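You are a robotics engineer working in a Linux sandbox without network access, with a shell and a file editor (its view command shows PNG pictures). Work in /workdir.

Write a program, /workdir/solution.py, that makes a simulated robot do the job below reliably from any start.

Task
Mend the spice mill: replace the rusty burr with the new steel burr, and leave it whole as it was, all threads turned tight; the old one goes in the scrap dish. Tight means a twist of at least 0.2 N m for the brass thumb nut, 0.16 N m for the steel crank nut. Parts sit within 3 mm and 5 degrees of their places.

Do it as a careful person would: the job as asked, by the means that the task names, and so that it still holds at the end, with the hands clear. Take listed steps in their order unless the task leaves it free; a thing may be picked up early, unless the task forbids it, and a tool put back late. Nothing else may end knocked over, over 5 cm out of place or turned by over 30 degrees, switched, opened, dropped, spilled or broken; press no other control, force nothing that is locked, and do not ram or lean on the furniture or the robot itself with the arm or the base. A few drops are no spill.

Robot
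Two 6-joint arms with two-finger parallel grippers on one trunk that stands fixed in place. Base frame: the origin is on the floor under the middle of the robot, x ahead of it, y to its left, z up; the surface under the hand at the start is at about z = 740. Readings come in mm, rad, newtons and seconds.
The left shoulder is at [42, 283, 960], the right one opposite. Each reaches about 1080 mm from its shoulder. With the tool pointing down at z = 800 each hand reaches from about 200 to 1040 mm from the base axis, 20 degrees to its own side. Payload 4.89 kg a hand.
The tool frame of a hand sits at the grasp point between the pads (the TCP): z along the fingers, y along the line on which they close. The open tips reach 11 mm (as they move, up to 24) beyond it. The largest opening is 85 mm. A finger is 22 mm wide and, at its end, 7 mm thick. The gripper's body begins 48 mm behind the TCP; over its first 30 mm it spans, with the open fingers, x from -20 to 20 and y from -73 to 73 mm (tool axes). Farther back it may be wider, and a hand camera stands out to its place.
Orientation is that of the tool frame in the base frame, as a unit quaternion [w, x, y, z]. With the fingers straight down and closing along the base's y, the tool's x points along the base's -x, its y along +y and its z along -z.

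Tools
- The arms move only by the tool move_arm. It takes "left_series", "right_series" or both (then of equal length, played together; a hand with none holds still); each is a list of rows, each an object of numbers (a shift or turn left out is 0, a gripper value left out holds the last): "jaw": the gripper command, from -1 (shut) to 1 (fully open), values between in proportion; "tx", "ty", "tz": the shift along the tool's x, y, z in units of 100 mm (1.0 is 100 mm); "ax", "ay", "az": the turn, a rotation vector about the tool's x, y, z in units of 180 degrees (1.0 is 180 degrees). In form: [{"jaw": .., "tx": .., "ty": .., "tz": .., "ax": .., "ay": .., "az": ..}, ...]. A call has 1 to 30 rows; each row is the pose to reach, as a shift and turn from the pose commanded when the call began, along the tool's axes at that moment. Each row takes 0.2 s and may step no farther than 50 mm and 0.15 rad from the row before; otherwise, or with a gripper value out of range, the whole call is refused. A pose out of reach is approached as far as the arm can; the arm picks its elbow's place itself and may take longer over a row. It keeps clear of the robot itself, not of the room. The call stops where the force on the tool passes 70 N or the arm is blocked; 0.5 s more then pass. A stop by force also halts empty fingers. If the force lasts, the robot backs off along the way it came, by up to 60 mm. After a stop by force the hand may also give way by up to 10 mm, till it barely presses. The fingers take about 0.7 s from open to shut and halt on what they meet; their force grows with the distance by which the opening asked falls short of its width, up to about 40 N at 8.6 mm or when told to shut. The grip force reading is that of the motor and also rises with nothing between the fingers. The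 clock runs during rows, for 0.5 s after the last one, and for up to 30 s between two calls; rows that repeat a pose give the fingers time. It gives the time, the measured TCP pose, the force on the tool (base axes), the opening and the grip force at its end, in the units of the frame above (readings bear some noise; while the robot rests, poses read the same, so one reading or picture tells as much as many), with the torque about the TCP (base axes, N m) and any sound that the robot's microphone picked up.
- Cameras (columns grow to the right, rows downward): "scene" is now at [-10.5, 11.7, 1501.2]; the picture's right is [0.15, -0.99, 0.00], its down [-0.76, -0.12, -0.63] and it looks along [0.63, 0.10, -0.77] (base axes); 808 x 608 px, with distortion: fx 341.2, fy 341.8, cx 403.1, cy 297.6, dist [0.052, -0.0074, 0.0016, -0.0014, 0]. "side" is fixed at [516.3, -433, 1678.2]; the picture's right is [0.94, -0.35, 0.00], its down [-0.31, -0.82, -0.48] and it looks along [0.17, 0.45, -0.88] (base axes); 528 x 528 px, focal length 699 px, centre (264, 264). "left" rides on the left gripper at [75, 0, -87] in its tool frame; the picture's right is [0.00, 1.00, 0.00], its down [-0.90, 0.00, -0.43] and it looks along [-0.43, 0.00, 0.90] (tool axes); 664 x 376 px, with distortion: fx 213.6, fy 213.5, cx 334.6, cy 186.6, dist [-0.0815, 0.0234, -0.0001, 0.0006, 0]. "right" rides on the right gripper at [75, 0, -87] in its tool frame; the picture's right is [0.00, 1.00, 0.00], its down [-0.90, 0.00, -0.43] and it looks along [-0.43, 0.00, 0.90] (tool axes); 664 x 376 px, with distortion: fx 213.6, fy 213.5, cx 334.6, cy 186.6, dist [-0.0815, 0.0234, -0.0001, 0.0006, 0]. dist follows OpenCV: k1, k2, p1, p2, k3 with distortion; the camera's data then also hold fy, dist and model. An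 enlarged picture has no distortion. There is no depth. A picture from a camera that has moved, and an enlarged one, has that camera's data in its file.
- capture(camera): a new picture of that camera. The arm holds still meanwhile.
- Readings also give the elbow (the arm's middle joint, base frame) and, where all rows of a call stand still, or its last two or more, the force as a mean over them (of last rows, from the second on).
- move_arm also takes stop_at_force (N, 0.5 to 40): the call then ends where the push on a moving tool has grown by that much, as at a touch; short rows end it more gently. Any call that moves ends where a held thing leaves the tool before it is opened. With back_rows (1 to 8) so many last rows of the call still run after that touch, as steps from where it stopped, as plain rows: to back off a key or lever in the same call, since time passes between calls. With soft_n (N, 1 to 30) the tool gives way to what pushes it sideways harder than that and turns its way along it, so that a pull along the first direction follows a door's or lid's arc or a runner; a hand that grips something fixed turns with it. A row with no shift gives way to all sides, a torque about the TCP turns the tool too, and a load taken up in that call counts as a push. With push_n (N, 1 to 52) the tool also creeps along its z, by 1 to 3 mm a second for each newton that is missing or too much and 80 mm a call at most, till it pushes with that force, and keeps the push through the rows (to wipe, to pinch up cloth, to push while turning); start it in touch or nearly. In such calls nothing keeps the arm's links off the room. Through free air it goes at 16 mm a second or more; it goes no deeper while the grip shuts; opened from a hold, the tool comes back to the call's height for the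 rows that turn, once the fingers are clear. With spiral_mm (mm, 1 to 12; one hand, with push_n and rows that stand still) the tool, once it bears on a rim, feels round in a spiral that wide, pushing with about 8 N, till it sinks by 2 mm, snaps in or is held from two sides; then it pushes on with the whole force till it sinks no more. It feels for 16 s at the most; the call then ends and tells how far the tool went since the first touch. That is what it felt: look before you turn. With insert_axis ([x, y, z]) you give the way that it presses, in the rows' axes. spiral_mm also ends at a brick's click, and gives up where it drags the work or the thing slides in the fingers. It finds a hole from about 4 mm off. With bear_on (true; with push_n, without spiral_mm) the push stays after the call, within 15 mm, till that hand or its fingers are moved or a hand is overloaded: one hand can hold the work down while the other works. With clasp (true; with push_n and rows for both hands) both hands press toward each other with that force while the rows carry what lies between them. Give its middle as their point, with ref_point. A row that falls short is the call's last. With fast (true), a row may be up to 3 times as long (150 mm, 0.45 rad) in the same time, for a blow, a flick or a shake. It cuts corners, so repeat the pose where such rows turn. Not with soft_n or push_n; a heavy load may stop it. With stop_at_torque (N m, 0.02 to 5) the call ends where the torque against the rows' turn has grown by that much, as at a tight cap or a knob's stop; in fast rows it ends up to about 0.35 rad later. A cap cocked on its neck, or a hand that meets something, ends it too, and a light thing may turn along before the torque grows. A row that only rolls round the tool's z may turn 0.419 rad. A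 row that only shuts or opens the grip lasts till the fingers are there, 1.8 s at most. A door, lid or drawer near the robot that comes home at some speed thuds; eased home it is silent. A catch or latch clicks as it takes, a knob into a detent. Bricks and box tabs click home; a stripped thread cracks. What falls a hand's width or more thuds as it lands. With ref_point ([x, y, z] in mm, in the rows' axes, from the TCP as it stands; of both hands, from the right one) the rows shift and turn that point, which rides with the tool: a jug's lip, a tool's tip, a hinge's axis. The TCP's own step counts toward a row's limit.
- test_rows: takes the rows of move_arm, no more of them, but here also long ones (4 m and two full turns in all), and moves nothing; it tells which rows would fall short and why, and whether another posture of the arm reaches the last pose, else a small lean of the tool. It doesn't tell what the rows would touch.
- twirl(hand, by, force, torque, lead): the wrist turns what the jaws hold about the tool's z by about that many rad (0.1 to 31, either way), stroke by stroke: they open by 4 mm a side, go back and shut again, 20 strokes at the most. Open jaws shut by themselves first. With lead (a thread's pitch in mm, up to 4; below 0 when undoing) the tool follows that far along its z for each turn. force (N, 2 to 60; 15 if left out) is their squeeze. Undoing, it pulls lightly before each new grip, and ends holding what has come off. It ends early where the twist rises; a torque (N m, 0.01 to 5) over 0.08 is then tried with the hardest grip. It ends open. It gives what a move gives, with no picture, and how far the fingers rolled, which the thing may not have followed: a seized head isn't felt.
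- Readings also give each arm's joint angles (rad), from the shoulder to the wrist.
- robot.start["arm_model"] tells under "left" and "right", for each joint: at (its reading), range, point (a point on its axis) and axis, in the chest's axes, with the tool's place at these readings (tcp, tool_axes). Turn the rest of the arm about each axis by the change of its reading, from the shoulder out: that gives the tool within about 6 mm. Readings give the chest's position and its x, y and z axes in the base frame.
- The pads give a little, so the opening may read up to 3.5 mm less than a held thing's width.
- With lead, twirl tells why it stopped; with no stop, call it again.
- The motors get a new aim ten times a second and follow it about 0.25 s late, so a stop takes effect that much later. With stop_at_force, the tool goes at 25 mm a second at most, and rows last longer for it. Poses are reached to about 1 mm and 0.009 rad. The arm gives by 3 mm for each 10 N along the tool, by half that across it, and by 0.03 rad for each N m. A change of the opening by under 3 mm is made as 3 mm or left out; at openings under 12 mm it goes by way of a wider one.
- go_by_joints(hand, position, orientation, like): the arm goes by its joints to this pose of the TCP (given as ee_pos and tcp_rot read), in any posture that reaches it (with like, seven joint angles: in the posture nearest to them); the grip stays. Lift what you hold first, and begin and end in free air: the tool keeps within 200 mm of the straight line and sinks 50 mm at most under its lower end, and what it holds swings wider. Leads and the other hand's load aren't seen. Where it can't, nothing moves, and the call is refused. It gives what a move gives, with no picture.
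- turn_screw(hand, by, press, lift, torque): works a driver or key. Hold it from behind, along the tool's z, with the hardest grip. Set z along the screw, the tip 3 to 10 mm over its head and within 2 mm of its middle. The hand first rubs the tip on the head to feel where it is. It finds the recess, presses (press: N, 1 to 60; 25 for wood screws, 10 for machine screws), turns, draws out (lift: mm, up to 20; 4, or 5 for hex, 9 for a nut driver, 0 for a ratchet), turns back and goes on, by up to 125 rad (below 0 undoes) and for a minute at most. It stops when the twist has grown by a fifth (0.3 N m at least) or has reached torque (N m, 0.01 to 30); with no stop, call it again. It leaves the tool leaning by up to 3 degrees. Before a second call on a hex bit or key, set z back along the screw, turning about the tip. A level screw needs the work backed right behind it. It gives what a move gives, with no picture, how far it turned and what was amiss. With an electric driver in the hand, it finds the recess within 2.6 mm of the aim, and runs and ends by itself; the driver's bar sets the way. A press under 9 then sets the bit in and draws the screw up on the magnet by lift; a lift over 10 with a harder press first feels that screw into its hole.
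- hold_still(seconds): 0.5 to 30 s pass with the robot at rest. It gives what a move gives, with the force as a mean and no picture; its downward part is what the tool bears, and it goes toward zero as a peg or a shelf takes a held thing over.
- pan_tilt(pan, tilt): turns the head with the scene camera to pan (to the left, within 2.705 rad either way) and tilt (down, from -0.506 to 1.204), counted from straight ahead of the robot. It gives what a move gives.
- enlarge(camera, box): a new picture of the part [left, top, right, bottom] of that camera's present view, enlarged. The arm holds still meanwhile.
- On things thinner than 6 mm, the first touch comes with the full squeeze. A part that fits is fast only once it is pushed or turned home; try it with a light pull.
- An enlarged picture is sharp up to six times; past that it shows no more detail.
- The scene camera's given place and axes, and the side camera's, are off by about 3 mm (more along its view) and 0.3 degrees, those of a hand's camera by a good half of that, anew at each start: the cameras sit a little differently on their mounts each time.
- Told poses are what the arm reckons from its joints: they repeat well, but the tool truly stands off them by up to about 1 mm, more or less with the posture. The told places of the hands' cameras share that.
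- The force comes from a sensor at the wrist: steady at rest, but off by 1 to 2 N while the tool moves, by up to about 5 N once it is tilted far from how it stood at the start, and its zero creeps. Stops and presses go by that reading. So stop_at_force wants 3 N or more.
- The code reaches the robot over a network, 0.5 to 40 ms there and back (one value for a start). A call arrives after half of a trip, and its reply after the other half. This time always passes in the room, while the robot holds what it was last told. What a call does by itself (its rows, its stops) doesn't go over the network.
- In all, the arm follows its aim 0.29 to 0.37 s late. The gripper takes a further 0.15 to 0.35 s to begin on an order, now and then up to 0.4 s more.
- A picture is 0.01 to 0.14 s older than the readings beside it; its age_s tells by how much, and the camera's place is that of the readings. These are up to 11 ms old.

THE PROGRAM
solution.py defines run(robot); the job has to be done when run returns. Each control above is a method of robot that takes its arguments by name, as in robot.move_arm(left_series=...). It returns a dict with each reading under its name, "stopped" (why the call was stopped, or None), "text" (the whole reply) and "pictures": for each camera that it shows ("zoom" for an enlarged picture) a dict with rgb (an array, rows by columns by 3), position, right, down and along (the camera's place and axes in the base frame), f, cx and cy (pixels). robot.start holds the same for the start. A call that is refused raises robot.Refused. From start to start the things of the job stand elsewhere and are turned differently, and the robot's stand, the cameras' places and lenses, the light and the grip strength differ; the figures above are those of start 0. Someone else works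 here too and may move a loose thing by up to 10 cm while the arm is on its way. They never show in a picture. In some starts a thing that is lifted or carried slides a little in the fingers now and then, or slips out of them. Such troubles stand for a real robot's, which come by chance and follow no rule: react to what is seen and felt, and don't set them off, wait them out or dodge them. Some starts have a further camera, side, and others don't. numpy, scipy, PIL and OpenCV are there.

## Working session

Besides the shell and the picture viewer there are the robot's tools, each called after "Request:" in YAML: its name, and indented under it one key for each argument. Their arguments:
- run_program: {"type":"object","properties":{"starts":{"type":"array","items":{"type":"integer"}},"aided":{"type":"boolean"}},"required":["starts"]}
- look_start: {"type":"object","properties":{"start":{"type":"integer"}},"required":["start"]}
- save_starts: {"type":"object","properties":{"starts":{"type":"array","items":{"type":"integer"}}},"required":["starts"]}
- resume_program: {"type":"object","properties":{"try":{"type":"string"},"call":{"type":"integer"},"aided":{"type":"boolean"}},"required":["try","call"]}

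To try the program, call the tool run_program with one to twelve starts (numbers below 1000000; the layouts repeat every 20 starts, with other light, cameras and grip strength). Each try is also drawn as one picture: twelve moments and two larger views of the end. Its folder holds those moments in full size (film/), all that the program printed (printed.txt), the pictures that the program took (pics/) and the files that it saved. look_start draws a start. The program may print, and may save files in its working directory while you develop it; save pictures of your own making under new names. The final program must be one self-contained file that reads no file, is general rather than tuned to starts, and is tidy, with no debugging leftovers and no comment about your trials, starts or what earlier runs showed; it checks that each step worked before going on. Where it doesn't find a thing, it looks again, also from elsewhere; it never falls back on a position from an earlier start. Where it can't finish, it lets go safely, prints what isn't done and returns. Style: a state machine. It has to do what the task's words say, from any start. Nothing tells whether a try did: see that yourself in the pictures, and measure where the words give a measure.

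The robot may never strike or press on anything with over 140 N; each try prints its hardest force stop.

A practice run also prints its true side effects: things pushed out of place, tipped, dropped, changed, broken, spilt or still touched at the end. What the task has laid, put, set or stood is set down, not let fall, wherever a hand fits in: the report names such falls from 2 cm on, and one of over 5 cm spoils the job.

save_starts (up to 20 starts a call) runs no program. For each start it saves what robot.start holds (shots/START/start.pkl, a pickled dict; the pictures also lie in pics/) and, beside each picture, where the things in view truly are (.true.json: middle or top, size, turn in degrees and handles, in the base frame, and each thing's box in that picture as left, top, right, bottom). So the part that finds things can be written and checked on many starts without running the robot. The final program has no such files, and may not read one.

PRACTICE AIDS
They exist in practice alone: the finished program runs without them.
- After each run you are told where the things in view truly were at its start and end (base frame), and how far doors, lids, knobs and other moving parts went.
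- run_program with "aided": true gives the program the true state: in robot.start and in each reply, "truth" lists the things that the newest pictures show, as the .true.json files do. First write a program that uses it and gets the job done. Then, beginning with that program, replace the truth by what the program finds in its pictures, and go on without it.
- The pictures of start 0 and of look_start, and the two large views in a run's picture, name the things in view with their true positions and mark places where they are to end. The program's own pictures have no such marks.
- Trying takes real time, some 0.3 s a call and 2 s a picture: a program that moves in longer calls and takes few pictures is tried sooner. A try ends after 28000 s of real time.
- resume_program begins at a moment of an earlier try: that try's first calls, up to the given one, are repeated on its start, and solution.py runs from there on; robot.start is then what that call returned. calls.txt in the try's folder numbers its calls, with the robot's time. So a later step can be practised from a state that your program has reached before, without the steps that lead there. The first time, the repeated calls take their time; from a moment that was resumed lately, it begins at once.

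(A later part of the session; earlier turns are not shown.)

```bash
cd /workdir && cat dev/parts/30_vision.py dev/parts/40_arm.py
```

```text
# ---------------------------------------------------------------- seeing

class View:
    """A picture as a pinhole camera, with the strength and direction of its edges."""

    def __init__(self, picture, mount=None, screens=()):
        self.f = float(picture["f"])
        self.centre = np.array([picture["cx"], picture["cy"]], float)
        self.rgb = np.ascontiguousarray(picture["rgb"], np.uint8)
        if picture.get("dist") is not None:
            lens = np.array([[self.f, 0, picture["cx"]], [0, picture["fy"], picture["cy"]], [0, 0, 1]])
            pinhole = lens.copy()
            pinhole[1, 1] = self.f
            self.rgb = cv2.undistort(self.rgb, lens, np.array(picture["dist"], float), None, pinhole)
        self.told = np.eye(4)
        self.told[:3, :3] = Rotation.from_matrix(
            np.array([picture["right"], picture["down"], picture["along"]]).T).as_matrix()
        self.told[:3, 3] = picture["position"]
        self.mount = np.eye(4) if mount is None else mount
        self.screens = list(screens)

        tone = cv2.GaussianBlur(np.log(self.rgb.astype(np.float32) + 25), (0, 0), 0.8)
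        gx, gy = (cv2.Sobel(tone, cv2.CV_32F, *order, scale=1 / 8) for order in ((1, 0), (0, 1)))
        self.energy = np.dstack([(gx * gx - gy * gy).sum(2), (2 * gx * gy).sum(2)])
        self.grain = max(0.012, 2.5 * math.sqrt(np.median(np.linalg.norm(self.energy, axis=2))))
        self.blurred = {}

    @property
    def frame(self):
        return self.told @ self.mount

    @property
    def eye(self):
        return self.frame[:3, 3]

    def local(self, points):
        return carry(inverse(self.frame), points)

    def pixels(self, points):
        local = self.local(points)
        return local[..., :2] / np.maximum(local[..., 2:], 1) * self.f + self.centre

    def shows(self, pixels, margin=3):
        return ((pixels > margin) & (pixels < np.array(self.rgb.shape[1::-1]) - 1 - margin)).all(-1)

    def pixel_size(self, point):
        return max(self.local(point)[2], 30) / self.f

    def soft_edges(self, blur):
        """Edge directions as doubled angles, alike for weak and strong edges, and spread by so many pixels."""
        blur = 1.3 ** round(math.log(max(blur, 0.7), 1.3))
        if blur not in self.blurred:
            strength = np.linalg.norm(self.energy, axis=2, keepdims=True)
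            soft = cv2.GaussianBlur(self.energy / (strength + self.grain ** 2), (0, 0), blur)
            soft *= math.hypot(1, blur / 1.5)
            self.blurred[blur] = soft / np.maximum(np.linalg.norm(soft, axis=2, keepdims=True), 1)
        return self.blurred[blur]


def sample(image, pixels):
    """Reads an image at a two-dimensional array of pixels."""
    return cv2.remap(image, pixels.astype(np.float32), None, cv2.INTER_LINEAR)


def doubled(normals):
    return np.column_stack([normals[:, 0] ** 2 - normals[:, 1] ** 2, 2 * normals[:, 0] * normals[:, 1]])


def outline(solids, view, step):
    """The edges of placed solids that face the camera: points, normals in the picture, weights."""
    eye, found, weights = view.eye, [], []
    for solid, own in solids:
        if solid.weight > 0:
            edges = solid.edges(carry(inverse(own), eye), step)
            found.append(np.hstack([carry(own, edges[:, :3]), edges[:, 3:] @ own[:3, :3].T]))
            weights.append(np.full(len(edges), solid.weight))
    edges, weights = np.vstack(found), np.concatenate(weights)
    seen = (view.local(edges[:, :3])[:, 2] > 20) & ~hidden(solids, edges[:, :3], eye)
    points, ways = edges[seen, :3], edges[seen, 3:]
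    across = view.pixels(points + 0.1 * ways) - view.pixels(points)
    lengths = np.linalg.norm(np.cross(ways, unit(points - eye)), axis=1)
    return points, unit(across[:, ::-1] * [1, -1]), weights[seen] * lengths


def snap(view, points, normals, reach):
    """For each point: how far along its normal the likeliest edge lies, in pixels, and how clear it is."""
    offsets = np.arange(-math.ceil(reach) - 1, math.ceil(reach) + 2.0)
    energy = sample(view.energy, view.pixels(points)[:, None] + normals[:, None] * offsets[:, None])
    strength = np.sqrt(np.maximum((energy * doubled(normals)[:, None]).sum(2), 0))
    before, middle, after = strength[:, :-2], strength[:, 1:-1], strength[:, 2:]
    exact = offsets[1:-1] + 0.5 * (before - after) / np.minimum(before - 2 * middle + after, -1e-9)
    clear = ((middle >= before) & (middle >= after)) * middle ** 2 / (middle ** 2 + view.grain ** 2)
    best = (clear * np.exp(-(offsets[1:-1] / reach) ** 2)).argmax(1)
    rows = np.arange(len(points))
    clear = clear[rows, best]
    return np.where(clear > 0, exact[rows, best], 0), clear


@dataclass
class Match:
    """A pose of a shape, and the share of its visible edges that the pictures bear out."""
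    pose: np.ndarray
    support: float = 0.0


ON_TABLE = (50, 50, 0.01, 0.0001, 0.0001, 1.0)
MOUNT_PLAY = (2.0, 2.0, 2.0, 0.004, 0.004, 0.004)


def fit(solids, start, views, reach, play=ON_TABLE, others=(), axes=None, mount=None):
    """Refines a pose until the shape's edges lie on those of the pictures.

    reach is the error of the start in mm. play is the expected error of shift and turn, along the
    base's axes or the given ones. A mount that the views share is refined in place along with it.
    """
    axes = np.eye(3) if axes is None else axes
    stiffness = 1 / np.square([*play, *(MOUNT_PLAY if mount is not None else [1e-6] * 6)])
    change, current = np.zeros(12), start
    if mount is not None:
        change[6:] = *mount[:3, 3], *turn_of(mount)
    rounds = [reach * 0.6 ** k for k in range(max(1, round(math.log(reach / 0.7, 1 / 0.6))))] + [0.7, 0.7]
    for width in rounds:
        slopes, errors, weights, slack = [], [], [], []
        whole = total = matched = 0.0
        for view in views:
            size = view.pixel_size(current[:3, 3])
            step = max(4 * size, 1.2, width)
            points, normals, weight = outline(placed(solids, current), view, step)
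            inside = view.shows(view.pixels(points)) & ~hidden([*others, *view.screens], points, view.eye)
            whole += weight.sum()
            if inside.sum() < 4:
                continue
            points, normals, weight = points[inside], normals[inside], weight[inside]
            offset, clear = snap(view, points, normals, max(width / size, 2.0))
            local = view.local(points)
            across = np.column_stack([normals, -(normals * local[:, :2]).sum(1) / local[:, 2]])
            in_base = across @ view.frame[:3, :3].T
            slopes.append(np.hstack([in_base @ axes, np.cross(points - current[:3, 3], in_base) @ axes,
                                     -across, -np.cross(local, across)]))
            errors.append(offset * local[:, 2] / view.f)
            noise = math.hypot(0.25, 0.6 * size)
            weights.append(weight * clear * 0.3 / noise ** 2)
            slack.append(np.full(len(points), max(noise, 0.4 * width)))
            total += weight.sum()
            matched += (weight * clear * np.exp(-0.5 * (errors[-1] / (1.5 * noise)) ** 2)).sum()
        if not slopes:
            return Match(start)
        slopes, errors, weights, slack = map(np.concatenate, (slopes, errors, weights, slack))
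        move = np.zeros(12)
        for scale in (3, 2, 1, 1, 1):
            trust = weights / (1 + ((errors - slopes @ move) / (scale * slack)) ** 2)
            move = np.linalg.solve((slopes.T * trust) @ slopes + np.diag(stiffness),
                                   (slopes.T * trust) @ errors - stiffness * change)
        change += move
        current = twist(start[:3, 3] + axes @ change[:3], axes @ change[3:6])
        current[:3, :3] = current[:3, :3] @ start[:3, :3]
        if mount is not None:
            mount[:] = twist(change[6:9], change[9:])
    return Match(current, matched / max(total, 0.5 * whole))


def agreement(solids, shifts, view, step):
    """How well the outline of placed solids follows the picture's edges, for each of these small shifts."""
    points, normals, weight = outline(solids, view, 2.5 * step)
    if len(points) < 4:
        return np.zeros(len(shifts))
    local = view.local(points).astype("f") + (shifts @ view.frame[:3, :3]).astype("f")[:, None]
    pixels = local[..., :2] * (view.f / np.maximum(local[..., 2:], 1)) + view.centre.astype("f")
    soft = sample(view.soft_edges(0.5 * step / view.pixel_size(points.mean(0))), pixels)
    return soft.reshape(len(shifts), -1) @ (doubled(normals) * weight[:, None]).ravel() / weight.sum()


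def guesses(solids, rests, views, area, step, others=(), count=6):
    """The likeliest poses of a shape on a grid over the area (x from, x to, y from, y to), in any rest."""
    found = []
    tile = max(140, 24 * step)
    for low_x in np.arange(area[0], area[1], tile):
        for low_y in np.arange(area[2], area[3], tile):
            grid = np.mgrid[low_x:min(low_x + tile, area[1]):step, low_y:min(low_y + tile, area[3]):step]
            spots = np.column_stack([grid[0].ravel(), grid[1].ravel(), np.zeros(grid[0].size)])
            probes = spots + (min(rest[2, 3] for rest in rests) + 14) * UP
            sights = [(view, view.shows(view.pixels(probes)) & ~hidden([*others, *view.screens], probes, view.eye))
                      for view in views]
            sights = [(view, seen) for view, seen in sights if seen.any()]
            if not sights:
                continue
            middle = spots.mean(0)
            for rest in rests:
                score = sum(seen * agreement(placed(solids, pose(*middle) @ rest), spots - middle, view, step)
                            for view, seen in sights) / np.sqrt(1 + sum(seen for _, seen in sights))
                for _ in range(2):
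                    best = score.argmax()
                    found.append((score[best], pose(*spots[best]) @ rest))
                    score[np.linalg.norm(spots - spots[best], axis=1) < 4 * step] = 0
    chosen = []
    for score, guess in sorted(found, key=lambda item: -item[0]):
        if len(chosen) < count and score > 0 and sum(apart(guess, other) < 4 * step for other in chosen) < 2:
            chosen.append(guess)
    return chosen


def search(solids, rests, views, area, step, others=(), play=ON_TABLE, count=6):
    """The best matches of a shape within the area, the best first."""
    matches = [fit(solids, guess, views, 1.5 * step, play, others)
               for guess in guesses(solids, rests, views, area, step, others, count)]
    return sorted(matches, key=lambda match: -match.support)


def around(frame, radius):
    return frame[0, 3] - radius, frame[0, 3] + radius, frame[1, 3] - radius, frame[1, 3] + radius


def yaws(rest, period, step):
    """A rest pose in all its turns on the table."""
    return [pose(yaw=yaw) @ rest for yaw in period * (spread(period, step) - 0.5)]


def colour_at(views, points, others=()):
    """The middle colour of these points as logarithms of red, green and blue, or None if none is in sight."""
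    for view in views:
        pixels = view.pixels(points)
        seen = view.shows(pixels) & ~hidden([*others, *view.screens], points, view.eye)
        if seen.mean() > 0.4:
            return np.median(np.log(sample(view.rgb, pixels[None, seen])[0] + 10.0), axis=0)
    return None


class TableMap:
    """The table top as a grid: how far each cell is from the table's edge and from whatever lies on it."""

    CELL = 5.0

    def __init__(self, view, centre, solids):
        grid = np.mgrid[100:1300:self.CELL, -900:1100:self.CELL]
        self.cells = np.dstack([grid[0], grid[1], np.full(grid[0].shape, TABLE_Z)])
        pixels = view.pixels(self.cells)
        colour = np.log(sample(cv2.GaussianBlur(view.rgb, (0, 0), 1.0), pixels) + 10.0)
        covered = hidden(solids, self.cells.reshape(-1, 3) + UP, view.eye).reshape(grid[0].shape)
        covered = ndimage.binary_dilation(covered, iterations=3)
        near = np.linalg.norm(self.cells - centre, axis=2) < 260
        self.wood = np.median(colour[near & ~covered & view.shows(pixels)], axis=0)
        offset = colour - self.wood
        wooden = (np.abs(offset[..., 0] - offset[..., 2]) < 0.2) & (np.abs(offset[..., 1]) < 0.4)
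        patches, _ = ndimage.label(ndimage.binary_opening(wooden & ~covered, np.ones((15, 15))))
        top = np.isin(patches, patches[near & (patches > 0)]) | (near & covered)
        corners = cv2.boxPoints(cv2.minAreaRect(np.argwhere(top)[:, ::-1].astype("f")))
        on_table = cv2.fillConvexPoly(np.zeros(top.shape, np.uint8), np.round(corners).astype(np.int32), 1)
        self.to_edge = ndimage.distance_transform_edt(on_table) * self.CELL
        clutter = ndimage.binary_opening(~wooden & ~covered & (self.to_edge > 15), iterations=2)
        self.to_clutter = ndimage.distance_transform_edt(~clutter) * self.CELL
        low, high = self.cells[on_table > 0].min(0), self.cells[on_table > 0].max(0)
        self.area = low[0], high[0], low[1], high[1]


# ---------------------------------------------------------------- the arms

class Setback(Exception):
    """A step didn't work and may be tried again."""


class Slipped(Setback):
    """The held part has left the fingers."""


class Impasse(Exception):
    """The job can't go on."""


DOWN = pose(pitch=math.pi)
WRIST_LIMIT = 2.85
LENS = np.array([75.0, 0.0, -87.0])
HAND_BACK = shape(Block((38, 97), 24, (-112, -70)), *[ring(0, 45, z - 30, z) for z in (-80, -140, -200, -260)])


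def pointing_down(point, yaw):
    return pose(*point, yaw) @ DOWN


def raised(frame, height):
    return pose(z=height) @ frame


def backed(tool, distance):
    return tool @ pose(z=-distance)


def points_on(solids, step=9.0):
    """Points all over the edges of placed solids."""
    return np.vstack([carry(own, solid.edges(1e4 * UP, step)[:, :3]) for solid, own in solids])


def jaw_for(opening):
    return float(np.clip(opening / 42.5 - 1, -1, 1))


class Arm:
    """One arm with its gripper and camera. `aim` is the commanded tool pose, `at` the measured one."""

    def __init__(self, robot, side):
        self.robot, self.side = robot, side
        self.outboard = 1 if side == "left" else -1
        self.base = np.add(robot.start["chest position"], robot.start["arm_model"][side]["point"][0])
        self.camera = robot.start["pictures"][side]
        self.mount = np.eye(4)
        self.calibrated = False
        self.read(robot.start)
        self.aim = self.at

    def read(self, reply):
        w, x, y, z = reply[self.side + "_tcp_rot"]
        self.at = twist(reply[self.side + "_ee_pos"], Rotation.from_quat([x, y, z, w]).as_rotvec())
        self.force = np.array(reply[self.side + "_contact_force"])
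        self.torque = np.array(reply[self.side + "_ft_torque"])
        self.opening = reply[self.side + "_opening"]

    # Reach

    def wrist(self, point, along):
        """For a tool at this point and direction: the wrist's axes at no roll, and the arm's stretch."""
        centre = point - 242 * along - self.base
        radius = max(math.hypot(centre[0], centre[1]), 134)
        heading = math.atan2(centre[1], centre[0]) + self.outboard * math.asin(133 / radius)
        left = np.array([-math.sin(heading), math.cos(heading), 0])
        outward = unit(np.cross(along, left))
        stretch = np.linalg.norm(centre + self.outboard * 133 * left - 100 * outward)
        return outward, np.cross(outward, along), stretch

    def roll_of(self, tool):
        outward, sideways, _ = self.wrist(tool[:3, 3], tool[:3, 2])
        return math.atan2(-tool[:3, 0] @ sideways, -tool[:3, 0] @ outward)

    def rolled(self, point, roll, along=-UP):
        """The tool pose at this point and direction, with the wrist rolled by this much."""
        point = np.asarray(point, float)
        outward, sideways, _ = self.wrist(point, along)
        x = -math.cos(roll) * outward - math.sin(roll) * sideways
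        tool = pose(*point)
        tool[:3, :3] = np.column_stack([x, np.cross(along, x), along])
        return tool

    def reaches(self, *tools):
        return all(190 < self.wrist(tool[:3, 3], tool[:3, 2])[2] < 795 and abs(self.roll_of(tool)) < WRIST_LIMIT
                   and np.linalg.norm((backed(tool, 242)[:3, 3] - self.base)[:2]) > 250 for tool in tools)

    def way(self, start, end, step, turn):
        """Poses on the straight line between two, which never roll the wrist through its stop."""
        rolls = self.roll_of(start), self.roll_of(end)

        def between(share):
            mix = (1 - share) * start + share * end
            return self.rolled(mix[:3, 3], (1 - share) * rolls[0] + share * rolls[1], unit(mix[:3, 2]))

        probes = [between(share) for share in np.linspace(0, 1, 9)]
        angle = 8 * max(np.linalg.norm(turn_of(inverse(a) @ b)) for a, b in zip(probes, probes[1:]))
        count = math.ceil(max(np.linalg.norm(end[:3, 3] - start[:3, 3]) / step, angle / turn, 1))
        return [between(k / count) for k in range(1, count + 1)]

    # Moving

    def play(self, rows, end=None, **options):
        """Runs rows that lead to the end pose. Returns why they were stopped, or None."""
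        reply = self.robot.move_arm(**{self.side + "_series": rows}, **options)
        self.read(reply)
        stop = reply["stopped"]
        self.aim = self.at if stop or "push_n" in options else self.aim if end is None else end
        if stop and "left the tool" in stop:
            raise Slipped(stop)
        return stop

    def follow(self, tools, opening=None, **options):
        """Goes through these poses, one for each row."""
        while tools:
            rows = []
            for tool in tools[:30]:
                change = inverse(self.aim) @ tool
                turn = turn_of(change)
                if rows and np.linalg.norm(turn) > 2.6:
                    break
                rows.append(dict(zip(("tx", "ty", "tz", "ax", "ay", "az"),
                                     map(float, [*change[:3, 3] / 100, *turn / math.pi]))))
                if opening is not None:
                    rows[-1]["jaw"] = jaw_for(opening)
            stop = self.play(rows, tools[len(rows) - 1], **options)
            if stop:
                return stop
            tools = tools[len(rows):]
        return None

    def move(self, *corners, opening=None, step=45.0, brisk=False):
        """Goes through free air by these corners."""
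        tools, start = [], self.aim
        for corner in corners:
            if np.abs(corner - start).max() > 1e-3:
                tools += self.way(start, corner, *((55.0, 0.36) if brisk else (step, 0.13))) + [corner]
                start = corner
        stop = self.follow(tools or [start], opening, **({"fast": True} if brisk else {}))
        miss = np.linalg.norm(self.at[:3, 3] - start[:3, 3])
        if stop or miss > 6:
            raise Setback(f"the {self.side} arm didn't get there: {stop or f'{miss:.0f} mm short'}")

    def feel(self, goal, force=4.0):
        """Goes slowly to the goal or to a touch. Tells whether it touched."""
        return bool(self.follow(self.way(self.aim, goal, 5.0, 0.05), stop_at_force=force))

    def grip(self, opening):
        self.play([{"jaw": jaw_for(opening)}])

    def turn(self, angle, rise=0.0, opening=None, rate=0.41, **options):
        """Sets the fingers, then rolls the tool, counterclockwise as seen from behind it."""
        count = math.ceil(abs(angle) / rate)
        rows = [] if opening is None else [{"jaw": jaw_for(opening)}]
        rows += [{"az": -angle * k / count / math.pi, "tz": -rise * k / count / 100} for k in range(1, count + 1)]
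        return self.play(rows, self.aim @ pose(z=-rise, yaw=-angle), **options)

    def spiral(self, width):
        self.play([{}] * 3, push_n=6, spiral_mm=width)

    # Looking

    def look(self, target=None, zoom=1.0, held=()):
        """A picture of the hand's camera, enlarged about the target. `held` is in the tool frame."""
        if target is None:
            picture = self.robot.capture(camera=self.side)["pictures"][self.side]
        else:
            x, y, z = carry(inverse(self.at), target) - LENS
            depth = max(0.902 * z - 0.431 * x, 20)
            size = np.array(self.camera["rgb"].shape[1::-1])
            middle = self.camera["f"] * np.array([y, -0.902 * x - 0.431 * z]) / depth
            half = size / zoom / 2
            middle = np.clip(middle + [self.camera["cx"], self.camera["cy"]], half, size - half)
            box = [int(value) for value in (*(middle - half), *(middle + half))]
            picture = self.robot.enlarge(camera=self.side, box=box)["pictures"]["zoom"]
        return View(picture, self.mount, placed([*gripper(self.opening), *held], self.at))
```

```bash
cd /workdir && cat dev/parts/50_world.py dev/debug_tail.py dev/lib.py
```

```text
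# ---------------------------------------------------------------- what is known of the table

FLAT = pose(z=TABLE_Z)
UPRIGHT = math.radians(35)


@dataclass(eq=False)
class Part:
    """A part of the mill. It is on the mill, in a hand, or loose at `pose`."""
    name: str
    solids: list
    seat: np.ndarray            # its pose on the mill
    height: float
    radius: float               # of the room that it takes on the table
    grip_z: float               # height of the TCP over its foot
    grip_width: float
    period: float = 0.0         # the turn after which it fits again; 0 if it is round
    turns: float = 0.0          # about how many turns of thread hold it
    rests: list = field(default_factory=list)
    on_mill: bool = True
    pose: np.ndarray = None
    in_hand: np.ndarray = None  # its pose in the tool frame


def burr(name, **state):
    lying = pose(z=19.3, pitch=math.radians(98))
    leaning = pose(z=5.5, pitch=math.radians(17))
    rests = [*yaws(pose(), math.pi / 2, 0.5), *yaws(pose(z=8), math.pi / 2, 0.5),
             *yaws(leaning, math.tau, 0.5), *yaws(lying, math.tau, 0.15)]
    return Part(name, BURR, pose(z=PLATE_TOP), 77, 20, 66, 19, math.pi / 2, rests=rests, **state)


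class World:
    """Where the mill, its parts and the things around it are."""

    def __init__(self):
        self.steel_nut = Part("steel crank nut", STEEL_NUT, pose(z=180), 14, 14, 26, 27.5, turns=7.3, rests=[pose()])
        self.brass_nuts = [Part("brass thumb nut", BRASS_NUT, pose(0, y, 105), 16, 13, 26, 26, turns=6.4, rests=[pose()])
                           for y in (STUD_Y, -STUD_Y)]
        self.crank = Part("crank", CRANK, pose(z=168.6), 36, 91, 25.5, 31, math.tau,
                          rests=yaws(pose(), math.tau, 0.1))
        self.hopper = Part("hopper", HOPPER, pose(z=PLATE_TOP), 63, 94, 71, 30, math.pi,
                           rests=yaws(pose(), math.pi, 0.1))
        self.old_burr = burr("rusty burr")
        self.new_burr = burr("steel burr", on_mill=False)
        self.parts = [self.steel_nut, *self.brass_nuts, self.crank, self.hopper, self.old_burr, self.new_burr]
        self.mill = self.dish = self.board = self.leaflet = self.table = None

    def pose_of(self, part):
        return self.mill @ part.seat if part.on_mill else part.pose

    def assembly(self, *without):
        """The mill with the parts that are on it, in its own frame."""
        return MILL + [solid for part in self.parts if part.on_mill and part not in without
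                       for solid in placed(part.solids, part.seat)]

    def surroundings(self, *without):
        """All known solids other than the mill's."""
        things = [(DISH, self.dish), (BOARD, self.board), (LEAFLET, self.leaflet),
                  *[(part.solids, part.pose) for part in self.parts if not part.on_mill and part not in without]]
        return [solid for solids, at in things if at is not None and not any(solids is other for other in without)
                for solid in placed(solids, at)]

    def solids(self, *without):
        return placed(self.assembly(*without), self.mill) + self.surroundings(*without)

    def clearance(self, points, *without):
        """The least distance of the points from all known things."""
        return float(distance_to(self.solids(*without), points).min())

    def free_places(self, part, arms):
        """Poses on bare table where the part could wait, the handiest first."""
        table = self.table
        cells = table.cells[::3, ::3].reshape(-1, 3)
        to_edge, to_clutter = (grid[::3, ::3].ravel() for grid in (table.to_edge, table.to_clutter))
        room = np.minimum(to_clutter, distance_to(self.solids(part), cells + 4 * UP))
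        to_mill = np.linalg.norm(cells - self.mill[:3, 3], axis=1)
        wanted = min(part.radius, 60) + 65
        cost = to_mill + 3 * np.maximum(170 - to_edge, 0) + 5 * np.maximum(wanted - room, 0)
        cost += 4 * np.maximum(min(part.radius, 60) + 195 - to_mill, 0)
        possible = (room > min(part.radius, 60) + 15) & (to_edge > 60)
        for index in np.flatnonzero(possible)[np.argsort(cost[possible])]:
            if all(arm.reaches(arm.rolled(cells[index] + z * UP, 0)) for arm in arms for z in (20, 330)):
                yield pose(*cells[index])


# ======================= DEBUG TAIL (development only)
import time as _time, pickle as _pickle, traceback as _tb, sys as _sys
np.set_printoptions(suppress=True, linewidth=220, precision=2)
_clock = [0.0]; _n = [0]
import builtins as _b
_out = open('debug.txt', 'w')
def print(*a, **k):
    _b.print(*a, file=_out, flush=True)
    if not str(a[0]).startswith(('   ', '==', 'mount')): _b.print('#%d' % _n[0], *[str(x)[:160] for x in a])
def _show(T): return 'None' if T is None else '(%.1f %.1f %.1f y%.1f t%.1f)' % (*T[:3, 3], math.degrees(yaw_of(T)), math.degrees(tilt_of(T)))
def _name(solids):
    for k in ('MILL','BURR','HOPPER','CRANK','STEEL_NUT','BRASS_NUT','DISH','BOARD','LEAFLET'):
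        if solids[0][0] is globals()[k][0][0]: return k
_depth = [0]; _log = []
_fit0, _search0 = fit, search
def fit(solids, start, views, *a, **k):
    m = _fit0(solids, start, views, *a, **k)
    if not _depth[0]:
        d = m.pose[:3, 3] - start[:3, 3]
        print('   fit', _name(solids), _show(m.pose), 'sup %.2f' % m.support, 'd', d, 'dyaw %.1f' % math.degrees(wrap(yaw_of(m.pose) - yaw_of(start))), 'pics', [getattr(v, 'n', -1) for v in views])
        _log.append((_name(solids), start, m.pose, m.support, [getattr(v, 'n', -1) for v in views], [v.mount.copy() for v in views]))
    return m
def search(solids, rests, views, *a, **k):
    _depth[0] += 1; t = _time.process_time()
    try: ms = _search0(solids, rests, views, *a, **k)
    finally: _depth[0] -= 1
    print('   search', _name(solids), '%.0fs' % (_time.process_time() - t), ['%s %.2f' % (_show(m.pose), m.support) for m in ms[:3]], 'pics', [getattr(v, 'n', -1) for v in views])
    return ms
_look0, _play0 = Arm.look, Arm.play
def _look(self, *a, **k):
    v = _look0(self, *a, **k); v.n = _n[0]; _looks[_n[0]] = (self.side, self.at.copy(), self.opening); return v
_looks = {}
def _play(self, rows, end=None, **o):
    try: return _play0(self, rows, end, **o)
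    finally:
        if o and 'fast' not in o or end is None or _last[0]['stopped'] or 'tx' not in rows[-1]:
            print('   #%d %.0fs %s' % (_n[0], _clock[0], self.side[0]), 'rows', len(rows), {k[:11]: v for k, v in o.items()} or '', _show(self.at @ DOWN), 'w %.2f' % self.roll_of(self.at), 'F', self.force, 'Tz %.2f' % self.torque[2], 'op', self.opening, (_last[0]['stopped'] or '')[11:75])
Arm.look, Arm.play = _look, _play
_last = [None]
class _Robot:
    def __init__(s, r): s._r = r; s.start = r.start; s.Refused = r.Refused
    def __getattr__(s, k):
        f = getattr(s._r, k)
        def g(**kw):
            _n[0] += 1
            o = f(**kw)
            if 'clock' in o:
                _clock[0] = o['clock']; _last[0] = o
                for l in o['text'].split('\n'):
                    if any(w in l for w in ('sound', 'thud', 'click', 'crack', 'heard')): print('   SOUND', l[:200])
            return o
        return g
_job = [None]
for _s in State:
    if hasattr(Job, _s.name.lower()):
        def _w(f, s):
            def g(self):
                print('== %s %s #%d %.0fs cpu %.0f' % (s.name, self.part.name, _n[0], _clock[0], _time.process_time()))
                _snap(self, s)
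                if s.name in _STOP: return State.DONE
                return f(self)
            return g
        setattr(Job, _s.name.lower(), _w(getattr(Job, _s.name.lower()), _s))
_states = {}
def _snap(job, s):
    w = job.world
    _states[_n[0], s.name] = _pickle.dumps(dict(
        parts=[dict(seat=p.seat, on_mill=p.on_mill, pose=p.pose, in_hand=p.in_hand) for p in w.parts],
        world=dict(mill=w.mill, dish=w.dish, board=w.board, leaflet=w.leaflet),
        arms=[dict(mount=a.mount, calibrated=a.calibrated, aim=a.aim) for a in job.arms], arm=job.arms.index(job.arm),
        steps=[(w.parts.index(p), g.name) for p, g in job.steps], part=w.parts.index(job.part), goal=job.goal.name,
        extra={k: v for k, v in vars(job).items() if isinstance(v, (np.ndarray, bool, int, float, str))}))
_STOP = (); _RESUME = None
def run(robot):
    r = _Robot(robot); t = _time.time(); first = None
    if _RESUME:
        d = _pickle.load(open('/workdir/runs/%s/debug.pkl' % _RESUME[0], 'rb'))
        r.start = {**d['start'], **{k: v for k, v in robot.start.items() if k not in ('pictures', 'arm_model')}}
        if 'left_ee_pos' not in robot.start: r.start.update({k: v for k, v in robot.hold_still(seconds=0.5).items() if k != 'pictures'}); _n[0] += 1
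    job = Job(r); w = job.world
    if _RESUME:
        st = _pickle.loads(d['states'][_RESUME[1], _RESUME[2]]); _n[0] += _RESUME[1]
        for p, v in zip(w.parts, st['parts']): vars(p).update(v)
        vars(w).update(st['world']); w.table = TableMap.__new__(TableMap); vars(w.table).update(d['table'])
        for a, v in zip(job.arms, st['arms']): vars(a).update(v)
        job.arm = job.arms[st['arm']]; job.steps = [(w.parts[i], Goal[g]) for i, g in st['steps']]
        job.part, job.goal = w.parts[st['part']], Goal[st['goal']]; vars(job).update(st['extra'])
        job.survey = lambda: State[_RESUME[3] if len(_RESUME) > 3 else _RESUME[2]]
    try: job.run()
    except Exception: print('CRASH', ); _b.print(_tb.format_exc()[-900:]); _out.write(_tb.format_exc())
    print('mount', [(a.mount[:3, 3], turn_of(a.mount) * 1000) for a in job.arms])
    print('END real %.0fs sim %.0fs' % (_time.time() - t, _clock[0]))
    start = {k: v for k, v in r.start.items() if k != 'truth'}
    _pickle.dump(dict(log=_log, looks=_looks, states=_states, table=vars(w.table) if w.table else None, start=start), open('debug.pkl', 'wb'))
import glob, json, pickle, time, sys, os
from PIL import Image
_src=''.join(open(f).read() for f in sorted(glob.glob('/workdir/dev/parts/*.py')))
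exec(compile(_src,'src','exec'))
open('/tmp/src.py','w').write(_src)
np.set_printoptions(suppress=True,linewidth=200,precision=2)
def load(path):
    d=json.load(open(path.replace('.png','.json'))); d['rgb']=np.array(Image.open(path).convert('RGB')); return d
def tool_of(pic):
    C=np.eye(4); C[:3,:3]=np.array([pic['right'],pic['down'],pic['along']]).T; C[:3,3]=pic['position']
    M=np.eye(4); M[:3,:3]=np.array([[0,1,0],unit(np.array([-.9023,0,-.4310])),unit(np.array([-.4310,0,.9023]))]).T; M[:3,3]=75,0,-87
    return C@inverse(M)
def overlay(view,items,scale=1.0,others=(),crop=None):
    im=cv2.resize(view.rgb,None,fx=scale,fy=scale,interpolation=cv2.INTER_CUBIC)
    cols=[(0,255,0),(255,0,255),(0,255,255),(255,0,0),(0,0,255),(255,255,0)]
    for k,sol in enumerate(items):
        P,n,w=outline(sol,view,max(1,4*view.pixel_size(sol[0][1][:3,3])/scale)); P=P[~hidden([*others,*[s for s in view.screens if not any(s[0] is t[0] for t in sol)]],P,view.eye)]
        for u in view.pixels(P):
            if abs(u).max()<3000: cv2.circle(im,tuple(int(round(a*16)) for a in ((u+.5)*scale-.5)),11,cols[k%6],-1,cv2.LINE_AA,4)
    if crop is not None:
        c=(view.pixels(np.array(crop[0],float))*scale).astype(int); h=crop[1]
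        im=cv2.copyMakeBorder(im,2*h,2*h,2*h,2*h,cv2.BORDER_CONSTANT); c=np.clip(c,-h,np.array(im.shape[1::-1])-3*h)
        im=im[c[1]+h:c[1]+3*h,c[0]+h:c[0]+3*h]
    return im
def sheet(ims,out='/workdir/view/a.png',cols=2):
    h=max(i.shape[0] for i in ims); w=max(i.shape[1] for i in ims)
    ims=[cv2.copyMakeBorder(i,0,h-i.shape[0],0,w-i.shape[1],cv2.BORDER_CONSTANT) for i in ims]
    while len(ims)%cols: ims.append(ims[0]*0)
    Image.fromarray(np.vstack([np.hstack(ims[i:i+cols]) for i in range(0,len(ims),cols)])).save(out)
def show(T): return '(%.1f %.1f %.1f yaw %.1f tilt %.1f)'%(*T[:3,3],math.degrees(yaw_of(T)),math.degrees(tilt_of(T)))
def truth(n):
    out={}
    for f in glob.glob(f'/workdir/shots/{n}/pics/*.true.json'):
        for t in json.load(open(f))['things']: out.setdefault(t['name'],t)
    return out
R=math.radians
```

```bash
cd /workdir && cat dev/parts/60_job.py
```

```text
# ---------------------------------------------------------------- the job

class State(Enum):
    SURVEY = auto()
    NEXT_STEP = auto()
    FIND = auto()
    UNSCREW = auto()
    PICK = auto()
    STAND_UP = auto()
    SET_DOWN = auto()
    FIT_IN = auto()
    SCREW_ON = auto()
    RECOVER = auto()
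    CHECK = auto()
    GIVE_UP = auto()
    DONE = auto()


class Goal(Enum):
    TABLE = "set aside"
    DISH = "put in the scrap dish"
    MILL = "fitted to the mill"


PITCH = 1.0
STROKE = 2 * 2.75
TIGHT = 0.3
TRIES = 6
IN_HAND = (1.5, 0.3, 3.0, 0.005, 0.05, 0.02)
LOOSE = (50, 50, 3.0, 0.05, 0.05, 1.0)


class Job:
    """Takes the mill apart, swaps the burr and builds the mill up again in the leaflet's order."""

    def __init__(self, robot):
        self.robot = robot
        self.world = world = World()
        self.arms = Arm(robot, "left"), Arm(robot, "right")
        outer = [world.steel_nut, world.crank, *world.brass_nuts, world.hopper]
        self.steps = [*[(part, Goal.TABLE) for part in outer], (world.old_burr, Goal.DISH),
                      *[(part, Goal.MILL) for part in (world.new_burr, *reversed(outer))]]
        self.part, self.goal = self.steps[0]
        self.setbacks = 0
        self.trouble = ""

    def run(self):
        state = State.SURVEY
        while state is not State.DONE:
            try:
                state = getattr(self, state.name.lower())()
            except (Setback, self.robot.Refused) as setback:
                self.trouble = str(setback)
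                self.setbacks += 1
                print(f"{self.part.name}: {setback}")
                state = (State.DONE if state is State.GIVE_UP else
                         State.RECOVER if self.setbacks <= TRIES else State.GIVE_UP)
            except Impasse as impasse:
                self.trouble = str(impasse)
                state = State.DONE if state is State.GIVE_UP else State.GIVE_UP

    # Getting about

    def held(self):
        """The solids in the hand, in the tool frame."""
        return [] if self.part.in_hand is None else placed(self.part.solids, self.part.in_hand)

    def hand_points(self, opening, held=()):
        return points_on([*gripper(opening), *HAND_BACK, *held])

    def travel(self, goal, opening=None):
        """Takes the hand to the goal, going no higher than the things on the way demand."""
        arm, held = self.arm, self.held()
        points = self.hand_points(max(arm.opening, opening or 0), held)[::3]
        solids = self.world.solids(self.part) if held else self.world.solids()
        height = max(arm.aim[2, 3], goal[2, 3])
        while True:
            corners = [raised(tool, height - tool[2, 3]) for tool in (arm.aim, goal)]
            swept = np.vstack([carry(tool, points) for tool in arm.way(*corners, 35.0, 0.4)])
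            swept = swept[swept[:, 2] < TABLE_Z + 290]
            if height > TABLE_Z + 330 or not len(swept) or distance_to(solids, swept).min() > 14:
                break
            height += 25
        if height - goal[2, 3] > 40:
            arm.move(*corners, opening=opening, brisk=not held)
            arm.move(goal, step=30.0)
        else:
            arm.move(*corners, goal, opening=opening, brisk=not held)

    def park(self, arm):
        """Takes an empty hand up and out of the way."""
        rest = arm.rolled([430, arm.outboard * 600, TABLE_Z + 380], 0)
        arm.move(raised(arm.aim, max(TABLE_Z + 330 - arm.aim[2, 3], 0)), rest, brisk=True)

    def use(self, arm):
        if arm is not self.arm:
            self.park(self.arm)
            self.arm = arm
        if not arm.calibrated and arm.reaches(arm.rolled(carry(self.world.mill, 280 * UP), 0)):
            self.calibrate()

    def arm_for(self, *points):
        """The first arm that reaches all these points from above, or None."""
        for arm in self.arms:
            if arm.reaches(*[arm.rolled(point, 0) for point in points]):
                return arm
        return None

    # Finding the mill and the things around it

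    def views_around(self, point, height, zoom, rolls=(-1.2, 1.2)):
        """Pictures of a point from several sides, with the hand this high over it."""
        arm, views = self.arm, []
        inward = unit((arm.base - point) * [1, 1, 0])
        for roll in sorted(rolls, key=lambda roll: abs(roll - arm.roll_of(arm.aim))):
            tools = (arm.rolled(point + (height + lift) * UP + shift * inward, roll)
                     for lift in (0, 60, 120) for shift in (0, -60, 60, 120, 200))
            points = self.hand_points(arm.opening, self.held())[::3]
            tool = next((tool for tool in tools
                         if arm.reaches(tool) and self.world.clearance(carry(tool, points)) > 20), None)
            if tool is not None:
                self.travel(tool)
                views.append(arm.look(point if zoom > 1 else None, zoom, self.held()))
        return views

    def calibrate(self):
        """Works out how the hand's camera sits on its mount, from pictures all round the mill."""
        arm, world, views = self.arm, self.world, []
        for roll, side, height in ((-2.3, 0, 265), (-0.8, 35, 300), (0.8, -35, 300), (2.3, 0, 265)):
            tool = arm.rolled(carry(world.mill, height * UP), roll) @ pose(y=side)
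            if arm.reaches(tool):
                self.travel(tool, 85)
                views.append(arm.look(carry(world.mill, 130 * UP), 1.5))
        match = fit(world.assembly(), world.mill, views, 7, mount=arm.mount)
        if match.support < 0.45:
            arm.mount[:] = np.eye(4)
            raise Setback("the mill isn't where it was seen")
        world.mill = match.pose
        arm.calibrated = True
        return views

    def sight_mill(self, view):
        """Updates the mill's pose from a picture, or searches for it. Tells whether it had stayed put."""
        world = self.world
        match = fit(world.assembly(), world.mill, [view], 4)
        if match.support > 0.45:
            stayed = apart(match.pose, world.mill) < 6
            world.mill = match.pose
            return stayed
        self.search_mill()
        return False

    def search_mill(self):
        world = self.world
        self.arm.move(raised(self.arm.aim, max(TABLE_Z + 330 - self.arm.aim[2, 3], 0)))
        for radius, rolls in ((130, (-1.2, 1.2)), (300, (0, 2.4, -2.4))):
            views = self.views_around(world.mill[:3, 3], 370, 1, rolls)
            rests = yaws(FLAT @ pose(yaw=yaw_of(world.mill)), math.pi, 0.13)
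            for match in search(world.assembly(), rests, views, around(world.mill, radius), 8)[:1]:
                if match.support > 0.36:
                    world.mill = match.pose
                    return
        raise Impasse("the mill can't be found")

    def search_flat(self, solids, views, area, is_colour):
        """Finds the dish or the board by outline and colour."""
        world = self.world
        others = world.solids(solids)
        inside = np.array([(x, y, 6.0) for x in (-35, -18, 18, 35) for y in (-25, 0, 25)])
        for match in search(solids, yaws(FLAT, math.pi, 0.15), views, area, 8, others, count=10):
            colour = colour_at(views, carry(match.pose, inside), others)
            if match.support > 0.25 and colour is not None and is_colour(colour - world.table.wood):
                return match.pose
        return None

    def survey(self):
        world, robot = self.world, self.robot
        pictures = robot.start["pictures"]
        scene = View(pictures["scene"])
        views = [scene] + [View(pictures[arm.side], arm.mount, placed(gripper(arm.opening), arm.at))
                           for arm in self.arms]
        body = world.assembly(world.crank, world.old_burr)
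        world.mill = search(body, yaws(FLAT, math.pi, 0.13), views, (250, 850, -400, 550), 10)[0].pose
        turns = yaws(pose(z=TABLE_Z) @ world.crank.seat, math.tau, 0.08)
        crank = search(CRANK, turns, views, around(world.mill, 2), 4)[0]
        world.crank.seat = world.crank.seat @ pose(yaw=yaw_of(inverse(world.mill) @ crank.pose))
        world.leaflet = search(LEAFLET, yaws(FLAT @ pose(yaw=-math.pi / 2), 2.0, 0.07), views,
                               (550, 1250, -450, 650), 14, world.solids())[0].pose
        world.table = TableMap(scene, world.mill[:3, 3], world.solids())
        world.dish = self.search_flat(DISH, views, world.table.area, lambda c: c.min() > 0 and c[2] - c[0] > 0.3)
        world.board = self.search_flat(BOARD, views, world.table.area, lambda c: c[0] < -0.3 and c[2] - c[0] > 0.7)
        self.park(self.arms[1])
        views = self.calibrate()
        self.sight_crank(views)
        for part in (world.old_burr, world.new_burr):
            part.seat = part.seat @ pose(yaw=yaw_of(world.crank.seat))
        self.locate(world.new_burr)
        return State.FIND

    def sight_crank(self, views):
        world, crank = self.world, self.world.crank
        match = fit(CRANK, world.pose_of(crank), views, 6, (0.5, 0.5, 0.5, 0.01, 0.01, 1), world.solids(crank))
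        if match.support < 0.4:
            raise Setback("the crank isn't seen on the mill")
        crank.seat = pose(z=crank.seat[2, 3], yaw=yaw_of(inverse(world.mill) @ match.pose))

    # Finding loose parts

    def middle_of(self, part, at):
        return carry(at, part.height / 2 * UP)

    def examine(self, part, guess):
        """Looks closely at the place of a guess. Tells whether the part is there, and notes its pose."""
        world = self.world
        middle = self.middle_of(part, guess)
        views = self.views_around(middle, part.height / 2 + 75, 2.2 if part.radius < 50 else 1.5, (-1.4, 0, 1.4))
        rests = [FLAT @ rest for rest in part.rests]
        matches = [fit(part.solids, guess, views, 5, LOOSE, world.solids(part)),
                   *search(part.solids, rests, views, around(guess, 25), 2, world.solids(part), LOOSE)]
        best = max(matches, key=lambda match: match.support)
        if best.support < 0.45:
            return False
        part.pose = best.pose
        return True

    def locate(self, part):
        """Searches for a loose part, first where it is likeliest and then all over the table."""
        world = self.world
        centre = next(at for at in (part.pose, world.board, world.mill) if at is not None)
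        part.pose = None
        x0, x1, y0, y1 = world.table.area
        sweep = [pose(x, y) for y in np.arange(y0 + 170, y1, 300) for x in (x0 + 150, x0 + 450)]
        for place in [centre, *sorted(sweep, key=lambda place: apart(place, centre))]:
            point = np.array([*place[:2, 3], TABLE_Z])
            views = self.views_around(point, 270, 1.5, (-1.4, 0, 1.4))
            rests = [FLAT @ rest for rest in part.rests]
            for match in search(part.solids, rests, views, around(place, 170), 4, world.solids(part), LOOSE)[:2]:
                if match.support > 0.3 and self.examine(part, match.pose):
                    return
        raise Impasse(f"the {part.name} can't be found")

    # Steps

    def next_step(self):
        self.steps.pop(0)
        self.setbacks = 0
        if not self.steps:
            return State.CHECK
        self.part, self.goal = self.steps[0]
        return State.FIND

    def grasp_for(self, part):
        """The best grasp of an upright part from above, in its own frame."""
        arm, world = self.arm, self.world
        at = world.pose_of(part)
        if part is world.crank:
            turns = [side + off for side in (math.pi, 0) for off in (0, 0.3, -0.3)]
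        elif part.period:
            turns = np.arange(0, math.tau, math.pi / 8)
        else:
            turns = np.arange(0, math.tau, math.pi / 8) - yaw_of(at)
        points = self.hand_points(part.grip_width + 16)[::2]
        options = []
        for turn in turns:
            grasp = pointing_down(part.grip_z * UP, turn)
            tool = at @ grasp
            if arm.reaches(tool, backed(tool, 50)):
                room = world.clearance(carry(tool, points), part)
                skew = abs(wrap(turn, math.pi)) if part.radius > 50 else abs(wrap(turn, math.pi / 2)) * bool(part.period)
                options.append((min(room, 25) - 20 * skew - 2 * abs(arm.roll_of(tool)), room, grasp))
        if not options or max(options, key=lambda option: option[0])[1] < 1.5:
            raise Setback("there is no room to grasp it")
        return max(options, key=lambda option: option[0])[2]

    def find(self):
        """Chooses the arm, and brings its open hand over the part as it is now seen."""
        world, part = self.world, self.part
        if not part.on_mill and part.pose is None:
            self.locate(part)
        at = world.pose_of(part)
        points = [carry(at, part.grip_z * UP), carry(at, part.grip_z * UP) + 100 * UP]
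        ends = {Goal.TABLE: [], Goal.MILL: [carry(world.mill, 280 * UP)], Goal.DISH: [carry(world.dish, 120 * UP)]}
        arm = self.arm_for(*points, *ends[self.goal]) or self.arm_for(*points)
        if arm is None:
            raise Impasse(f"the {part.name} is out of reach")
        self.use(arm)
        if tilt_of(at) > UPRIGHT:
            return State.STAND_UP
        self.grasp = self.grasp_for(part)
        if part.on_mill and part.turns:
            self.grasp = inverse(at) @ arm.rolled(points[0], -STROKE / 2)
        self.travel(backed(at @ self.grasp, 55), part.grip_width + (10 if part.on_mill and part.turns else 16))
        view = arm.look(carry(at, part.height * 0.7 * UP), 1.6 if part.on_mill or part.radius > 50 else 2.5)
        if part.on_mill:
            if not self.sight_mill(view):
                return State.FIND
            return State.UNSCREW if part.turns else State.PICK
        play = ON_TABLE if tilt_of(at) < 0.05 else (3, 3, 0.5, 0.01, 0.01, 0.1)
        match = fit(part.solids, at, [view], 4, play, world.solids(part))
        if match.support < 0.4:
            self.locate(part)
            return State.FIND
        part.pose = match.pose
        return State.PICK

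    def reach_down(self):
        """Lowers the open hand to the grasp."""
        arm = self.arm
        tool = self.world.pose_of(self.part) @ self.grasp
        arm.move(backed(tool, 35))
        if arm.feel(tool, 6) and np.linalg.norm(arm.at[:3, 3] - tool[:3, 3]) > 3:
            raise Setback("the fingers touched something on the way down")

    def take_hold(self):
        """Notes how the part sits in the shut fingers."""
        arm, world, part = self.arm, self.world, self.part
        if abs(arm.opening - part.grip_width) > 3.5:
            raise Setback(f"the fingers shut to {arm.opening:.0f} mm, not on the part")
        part.in_hand = inverse(arm.at) @ world.pose_of(part)
        part.in_hand[1, 3] = 0
        self.came_from_mill, part.on_mill, part.pose = part.on_mill, False, None

    def lift_off(self):
        """Draws the held part clear of what it stood on."""
        arm, part = self.arm, self.part
        peg = (SPINDLE_TOP if abs(part.seat[1, 3]) < 1 else PLATE_TOP + 15) - part.seat[2, 3]
        arm.move(raised(arm.aim, peg + 16 if self.came_from_mill else 30), step=20.0)
        if abs(arm.opening - part.grip_width) > 3.5:
            raise Slipped("the fingers are empty")
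        return State.FIT_IN if self.goal is Goal.MILL else State.SET_DOWN

    def pick(self):
        self.reach_down()
        self.arm.grip(0)
        self.take_hold()
        return self.lift_off()

    def unscrew(self):
        arm, part = self.arm, self.part
        self.reach_down()
        slack = arm.force[2]
        for stroke in range(1, 16):
            arm.turn(STROKE, PITCH * STROKE / math.tau, opening=0)
            if abs(arm.opening - part.grip_width) > 3.5:
                raise Setback(f"the fingers shut to {arm.opening:.0f} mm, not on the nut")
            if stroke * STROKE / math.tau > part.turns - 1.0:
                before = arm.aim
                height = arm.at[2, 3]
                arm.feel(raised(before, 2), 4)
                if arm.at[2, 3] - height > 1.0 and arm.force[2] - slack > -2.5 and not arm.feel(raised(before, 6), 4):
                    self.take_hold()
                    part.in_hand = inverse(pointing_down(part.grip_z * UP, 0))
                    return self.lift_off()
                arm.move(before)
            arm.turn(-STROKE, opening=part.grip_width + 9)
        raise Setback("it doesn't come off its thread")

    def stand_up(self):
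        raise Impasse("the part lies on its side")

    def sight_held(self, view):
        """Updates how the part sits in the hand from a picture."""
        arm, part = self.arm, self.part
        screens, view.screens = view.screens, placed(gripper(arm.opening), arm.at)
        match = fit(part.solids, arm.at @ part.in_hand, [view], 4, IN_HAND, axes=arm.at[:3, :3])
        if match.support > 0.4:
            part.in_hand = inverse(arm.at) @ match.pose
        view.screens = placed([*gripper(arm.opening), *self.held()], arm.at)

    def tools_for(self, target, turns):
        """Reachable tool poses that bring the held part to the target in one of these turns, least roll first."""
        arm = self.arm
        tools = [target @ pose(yaw=turn) @ inverse(self.part.in_hand) for turn in turns]
        return sorted((tool for tool in tools if arm.reaches(tool, raised(tool, 60))),
                      key=lambda tool: abs(arm.roll_of(tool) - 0.5 * arm.roll_of(arm.aim)))

    def place_for(self, part):
        """The tool pose that sets the held part on the table or in the dish, with room around it."""
        world = self.world
        own = points_on(self.held())
        hand = self.hand_points(part.grip_width + 16)[::2]
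        places = [raised(world.dish, 4)] if self.goal is Goal.DISH else world.free_places(part, [self.arm])
        for place in islice(places, 40):
            if part is world.crank:
                turns = yaw_of(world.mill @ part.seat) + np.array([0, 0.5, -0.5, 1, -1])
            else:
                turns = np.arange(0, math.tau, math.pi / 6)
            options = [(min(world.clearance(carry(tool, np.vstack([hand, own])), part, DISH if self.goal is Goal.DISH else None), 45), -k, tool)
                       for k, tool in enumerate(self.tools_for(place, turns)[:7])]
            if options and max(options)[0] > 20:
                return max(options)[2]
        raise Setback("there is no room to set it down")

    def let_go(self, rise=55):
        arm, part = self.arm, self.part
        part.pose, part.in_hand = None if part.on_mill else arm.at @ part.in_hand, None
        arm.grip(part.grip_width + 12)
        arm.move(backed(arm.aim, rise))

    def set_down(self):
        arm, world, part = self.arm, self.world, self.part
        tool = self.place_for(part)
        self.travel(raised(tool, 45))
        arm.move(raised(tool, 14), step=16.0)
        if not arm.feel(raised(tool, -12)):
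            raise Setback("it didn't touch down")
        if arm.at[2, 3] - tool[2, 3] > 7:
            raise Setback("something is in the way where it should stand")
        self.let_go()
        guess = pose(*part.pose[:2, 3], TABLE_Z + 4 * (self.goal is Goal.DISH), yaw_of(part.pose))
        view = arm.look(carry(guess, part.height * 0.7 * UP), 1.6 if part.radius > 50 else 2.5)
        match = fit(part.solids, guess, [view], 5, ON_TABLE, world.solids(part))
        part.pose = match.pose
        if match.support < 0.4:
            self.locate(part)
        return State.NEXT_STEP

    def fit_in(self):
        """Lines the held part up over its seat and lowers it in by feel."""
        arm, world, part = self.arm, self.world, self.part
        peg = (SPINDLE_TOP if abs(part.seat[1, 3]) < 1 else PLATE_TOP + 15) - part.seat[2, 3]
        if part.turns:
            turns = [yaw_of(inverse(world.mill) @ arm.rolled(world.mill[:3, 3], roll) @ part.in_hand) for roll in (0, 0.5, -0.5)]
        else:
            turns = np.arange(0, math.tau - 0.1, part.period)
        for _ in range(3):
            tools = self.tools_for(world.mill @ part.seat, turns)
            if not tools:
                raise Setback("the wrist can't bring it to its seat this way round")
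            turn = yaw_of(inverse(world.mill @ part.seat) @ tools[0] @ part.in_hand)
            self.travel(raised(tools[0], peg + 22))
            view = arm.look(carry(world.mill @ part.seat, (peg + 22) * 0.8 * UP), 1.6, self.held())
            self.sight_held(view)
            if self.sight_mill(view):
                break
        else:
            raise Setback("the mill doesn't stay put")
        tool = world.mill @ part.seat @ pose(yaw=turn) @ inverse(part.in_hand)
        rest = part.turns * PITCH
        arm.move(raised(tool, peg + 6))
        for attempt in range(6):
            arm.feel(raised(arm.aim, tool[2, 3] + rest - 5 - arm.aim[2, 3]))
            short = arm.at[2, 3] - tool[2, 3] - rest
            if short < 3.5:
                break
            if part.turns or attempt % 2 == 0:
                arm.spiral(4)
            else:
                self.wiggle(0.04 * (attempt + 1))
        else:
            raise Setback(f"it stays {short:.0f} mm over its seat")
        if part.turns:
            return State.SCREW_ON
        part.on_mill = True
        self.let_go(max(55, SPINDLE_TOP + 35 - part.seat[2, 3] - part.grip_z))
        view = arm.look(carry(world.pose_of(part), part.height * 0.7 * UP), 1.6)
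        self.sight_mill(view)
        match = fit(part.solids, world.pose_of(part), [view], 4, (1, 1, 3, 0.01, 0.01, 0.2), world.solids(part))
        return State.NEXT_STEP

    def wiggle(self, angle):
        """Rocks the held part about its axis under a light push."""
        rows = [{"az": share * angle / math.pi} for share in (0.33, 0.67, 1, 0.67, 0.33, 0, -0.33, -0.67, -1, -0.67, -0.33, 0)]
        self.arm.play(rows, push_n=4)

    def screw_on(self):
        arm, world, part = self.arm, self.world, self.part
        loose = part.grip_width + 9
        part.on_mill, part.in_hand = True, None
        arm.grip(loose)
        centre = carry(world.pose_of(part), (part.turns * PITCH + part.grip_z) * UP)
        arm.move(arm.rolled([*arm.at[:2, 3], centre[2]], STROKE / 2), brisk=True)
        arm.grip(part.grip_width - 4)
        arm.turn(-STROKE, push_n=3, stop_at_torque=0.1)
        for stroke in range(14):
            arm.turn(STROKE / 2 - arm.roll_of(arm.aim), opening=loose)
            if arm.turn(-STROKE, -PITCH * STROKE / math.tau, part.grip_width - 4, stop_at_torque=0.08) and self.tighten():
                break
        else:
            raise Setback("it doesn't get tight")
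        arm.grip(loose)
        arm.move(backed(arm.aim, 55))
        view = arm.look(carry(world.pose_of(part), part.height * 0.7 * UP), 1.6)
        self.sight_mill(view)
        match = fit(part.solids, world.pose_of(part), [view], 4, (0.5, 0.5, 5, 0.01, 0.01, 0.2), world.solids(part))
        return State.NEXT_STEP

    def tighten(self):
        """Turns the nut with the hardest grip. Tells whether it bore the twist twice over."""
        arm, borne = self.arm, 0
        arm.turn(1.5 - arm.roll_of(arm.aim), opening=self.part.grip_width + 9)
        for _ in range(3):
            if arm.turn(-1.0, opening=0, rate=0.06, stop_at_torque=TIGHT):
                borne += 1
            if borne == 2:
                return True
            arm.grip(self.part.grip_width + 9)
        return False

    def recover(self):
        raise Impasse(self.trouble)

    def check(self):
        self.park(self.arm)
        print("The mill is mended.")
        return State.DONE

    def give_up(self):
        print(f"Stopped: {self.trouble}")
        for part, goal in self.steps:
            print(f"Not done: {part.name} {goal.value}")
        return State.DONE


def run(robot):
    Job(robot).run()
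```

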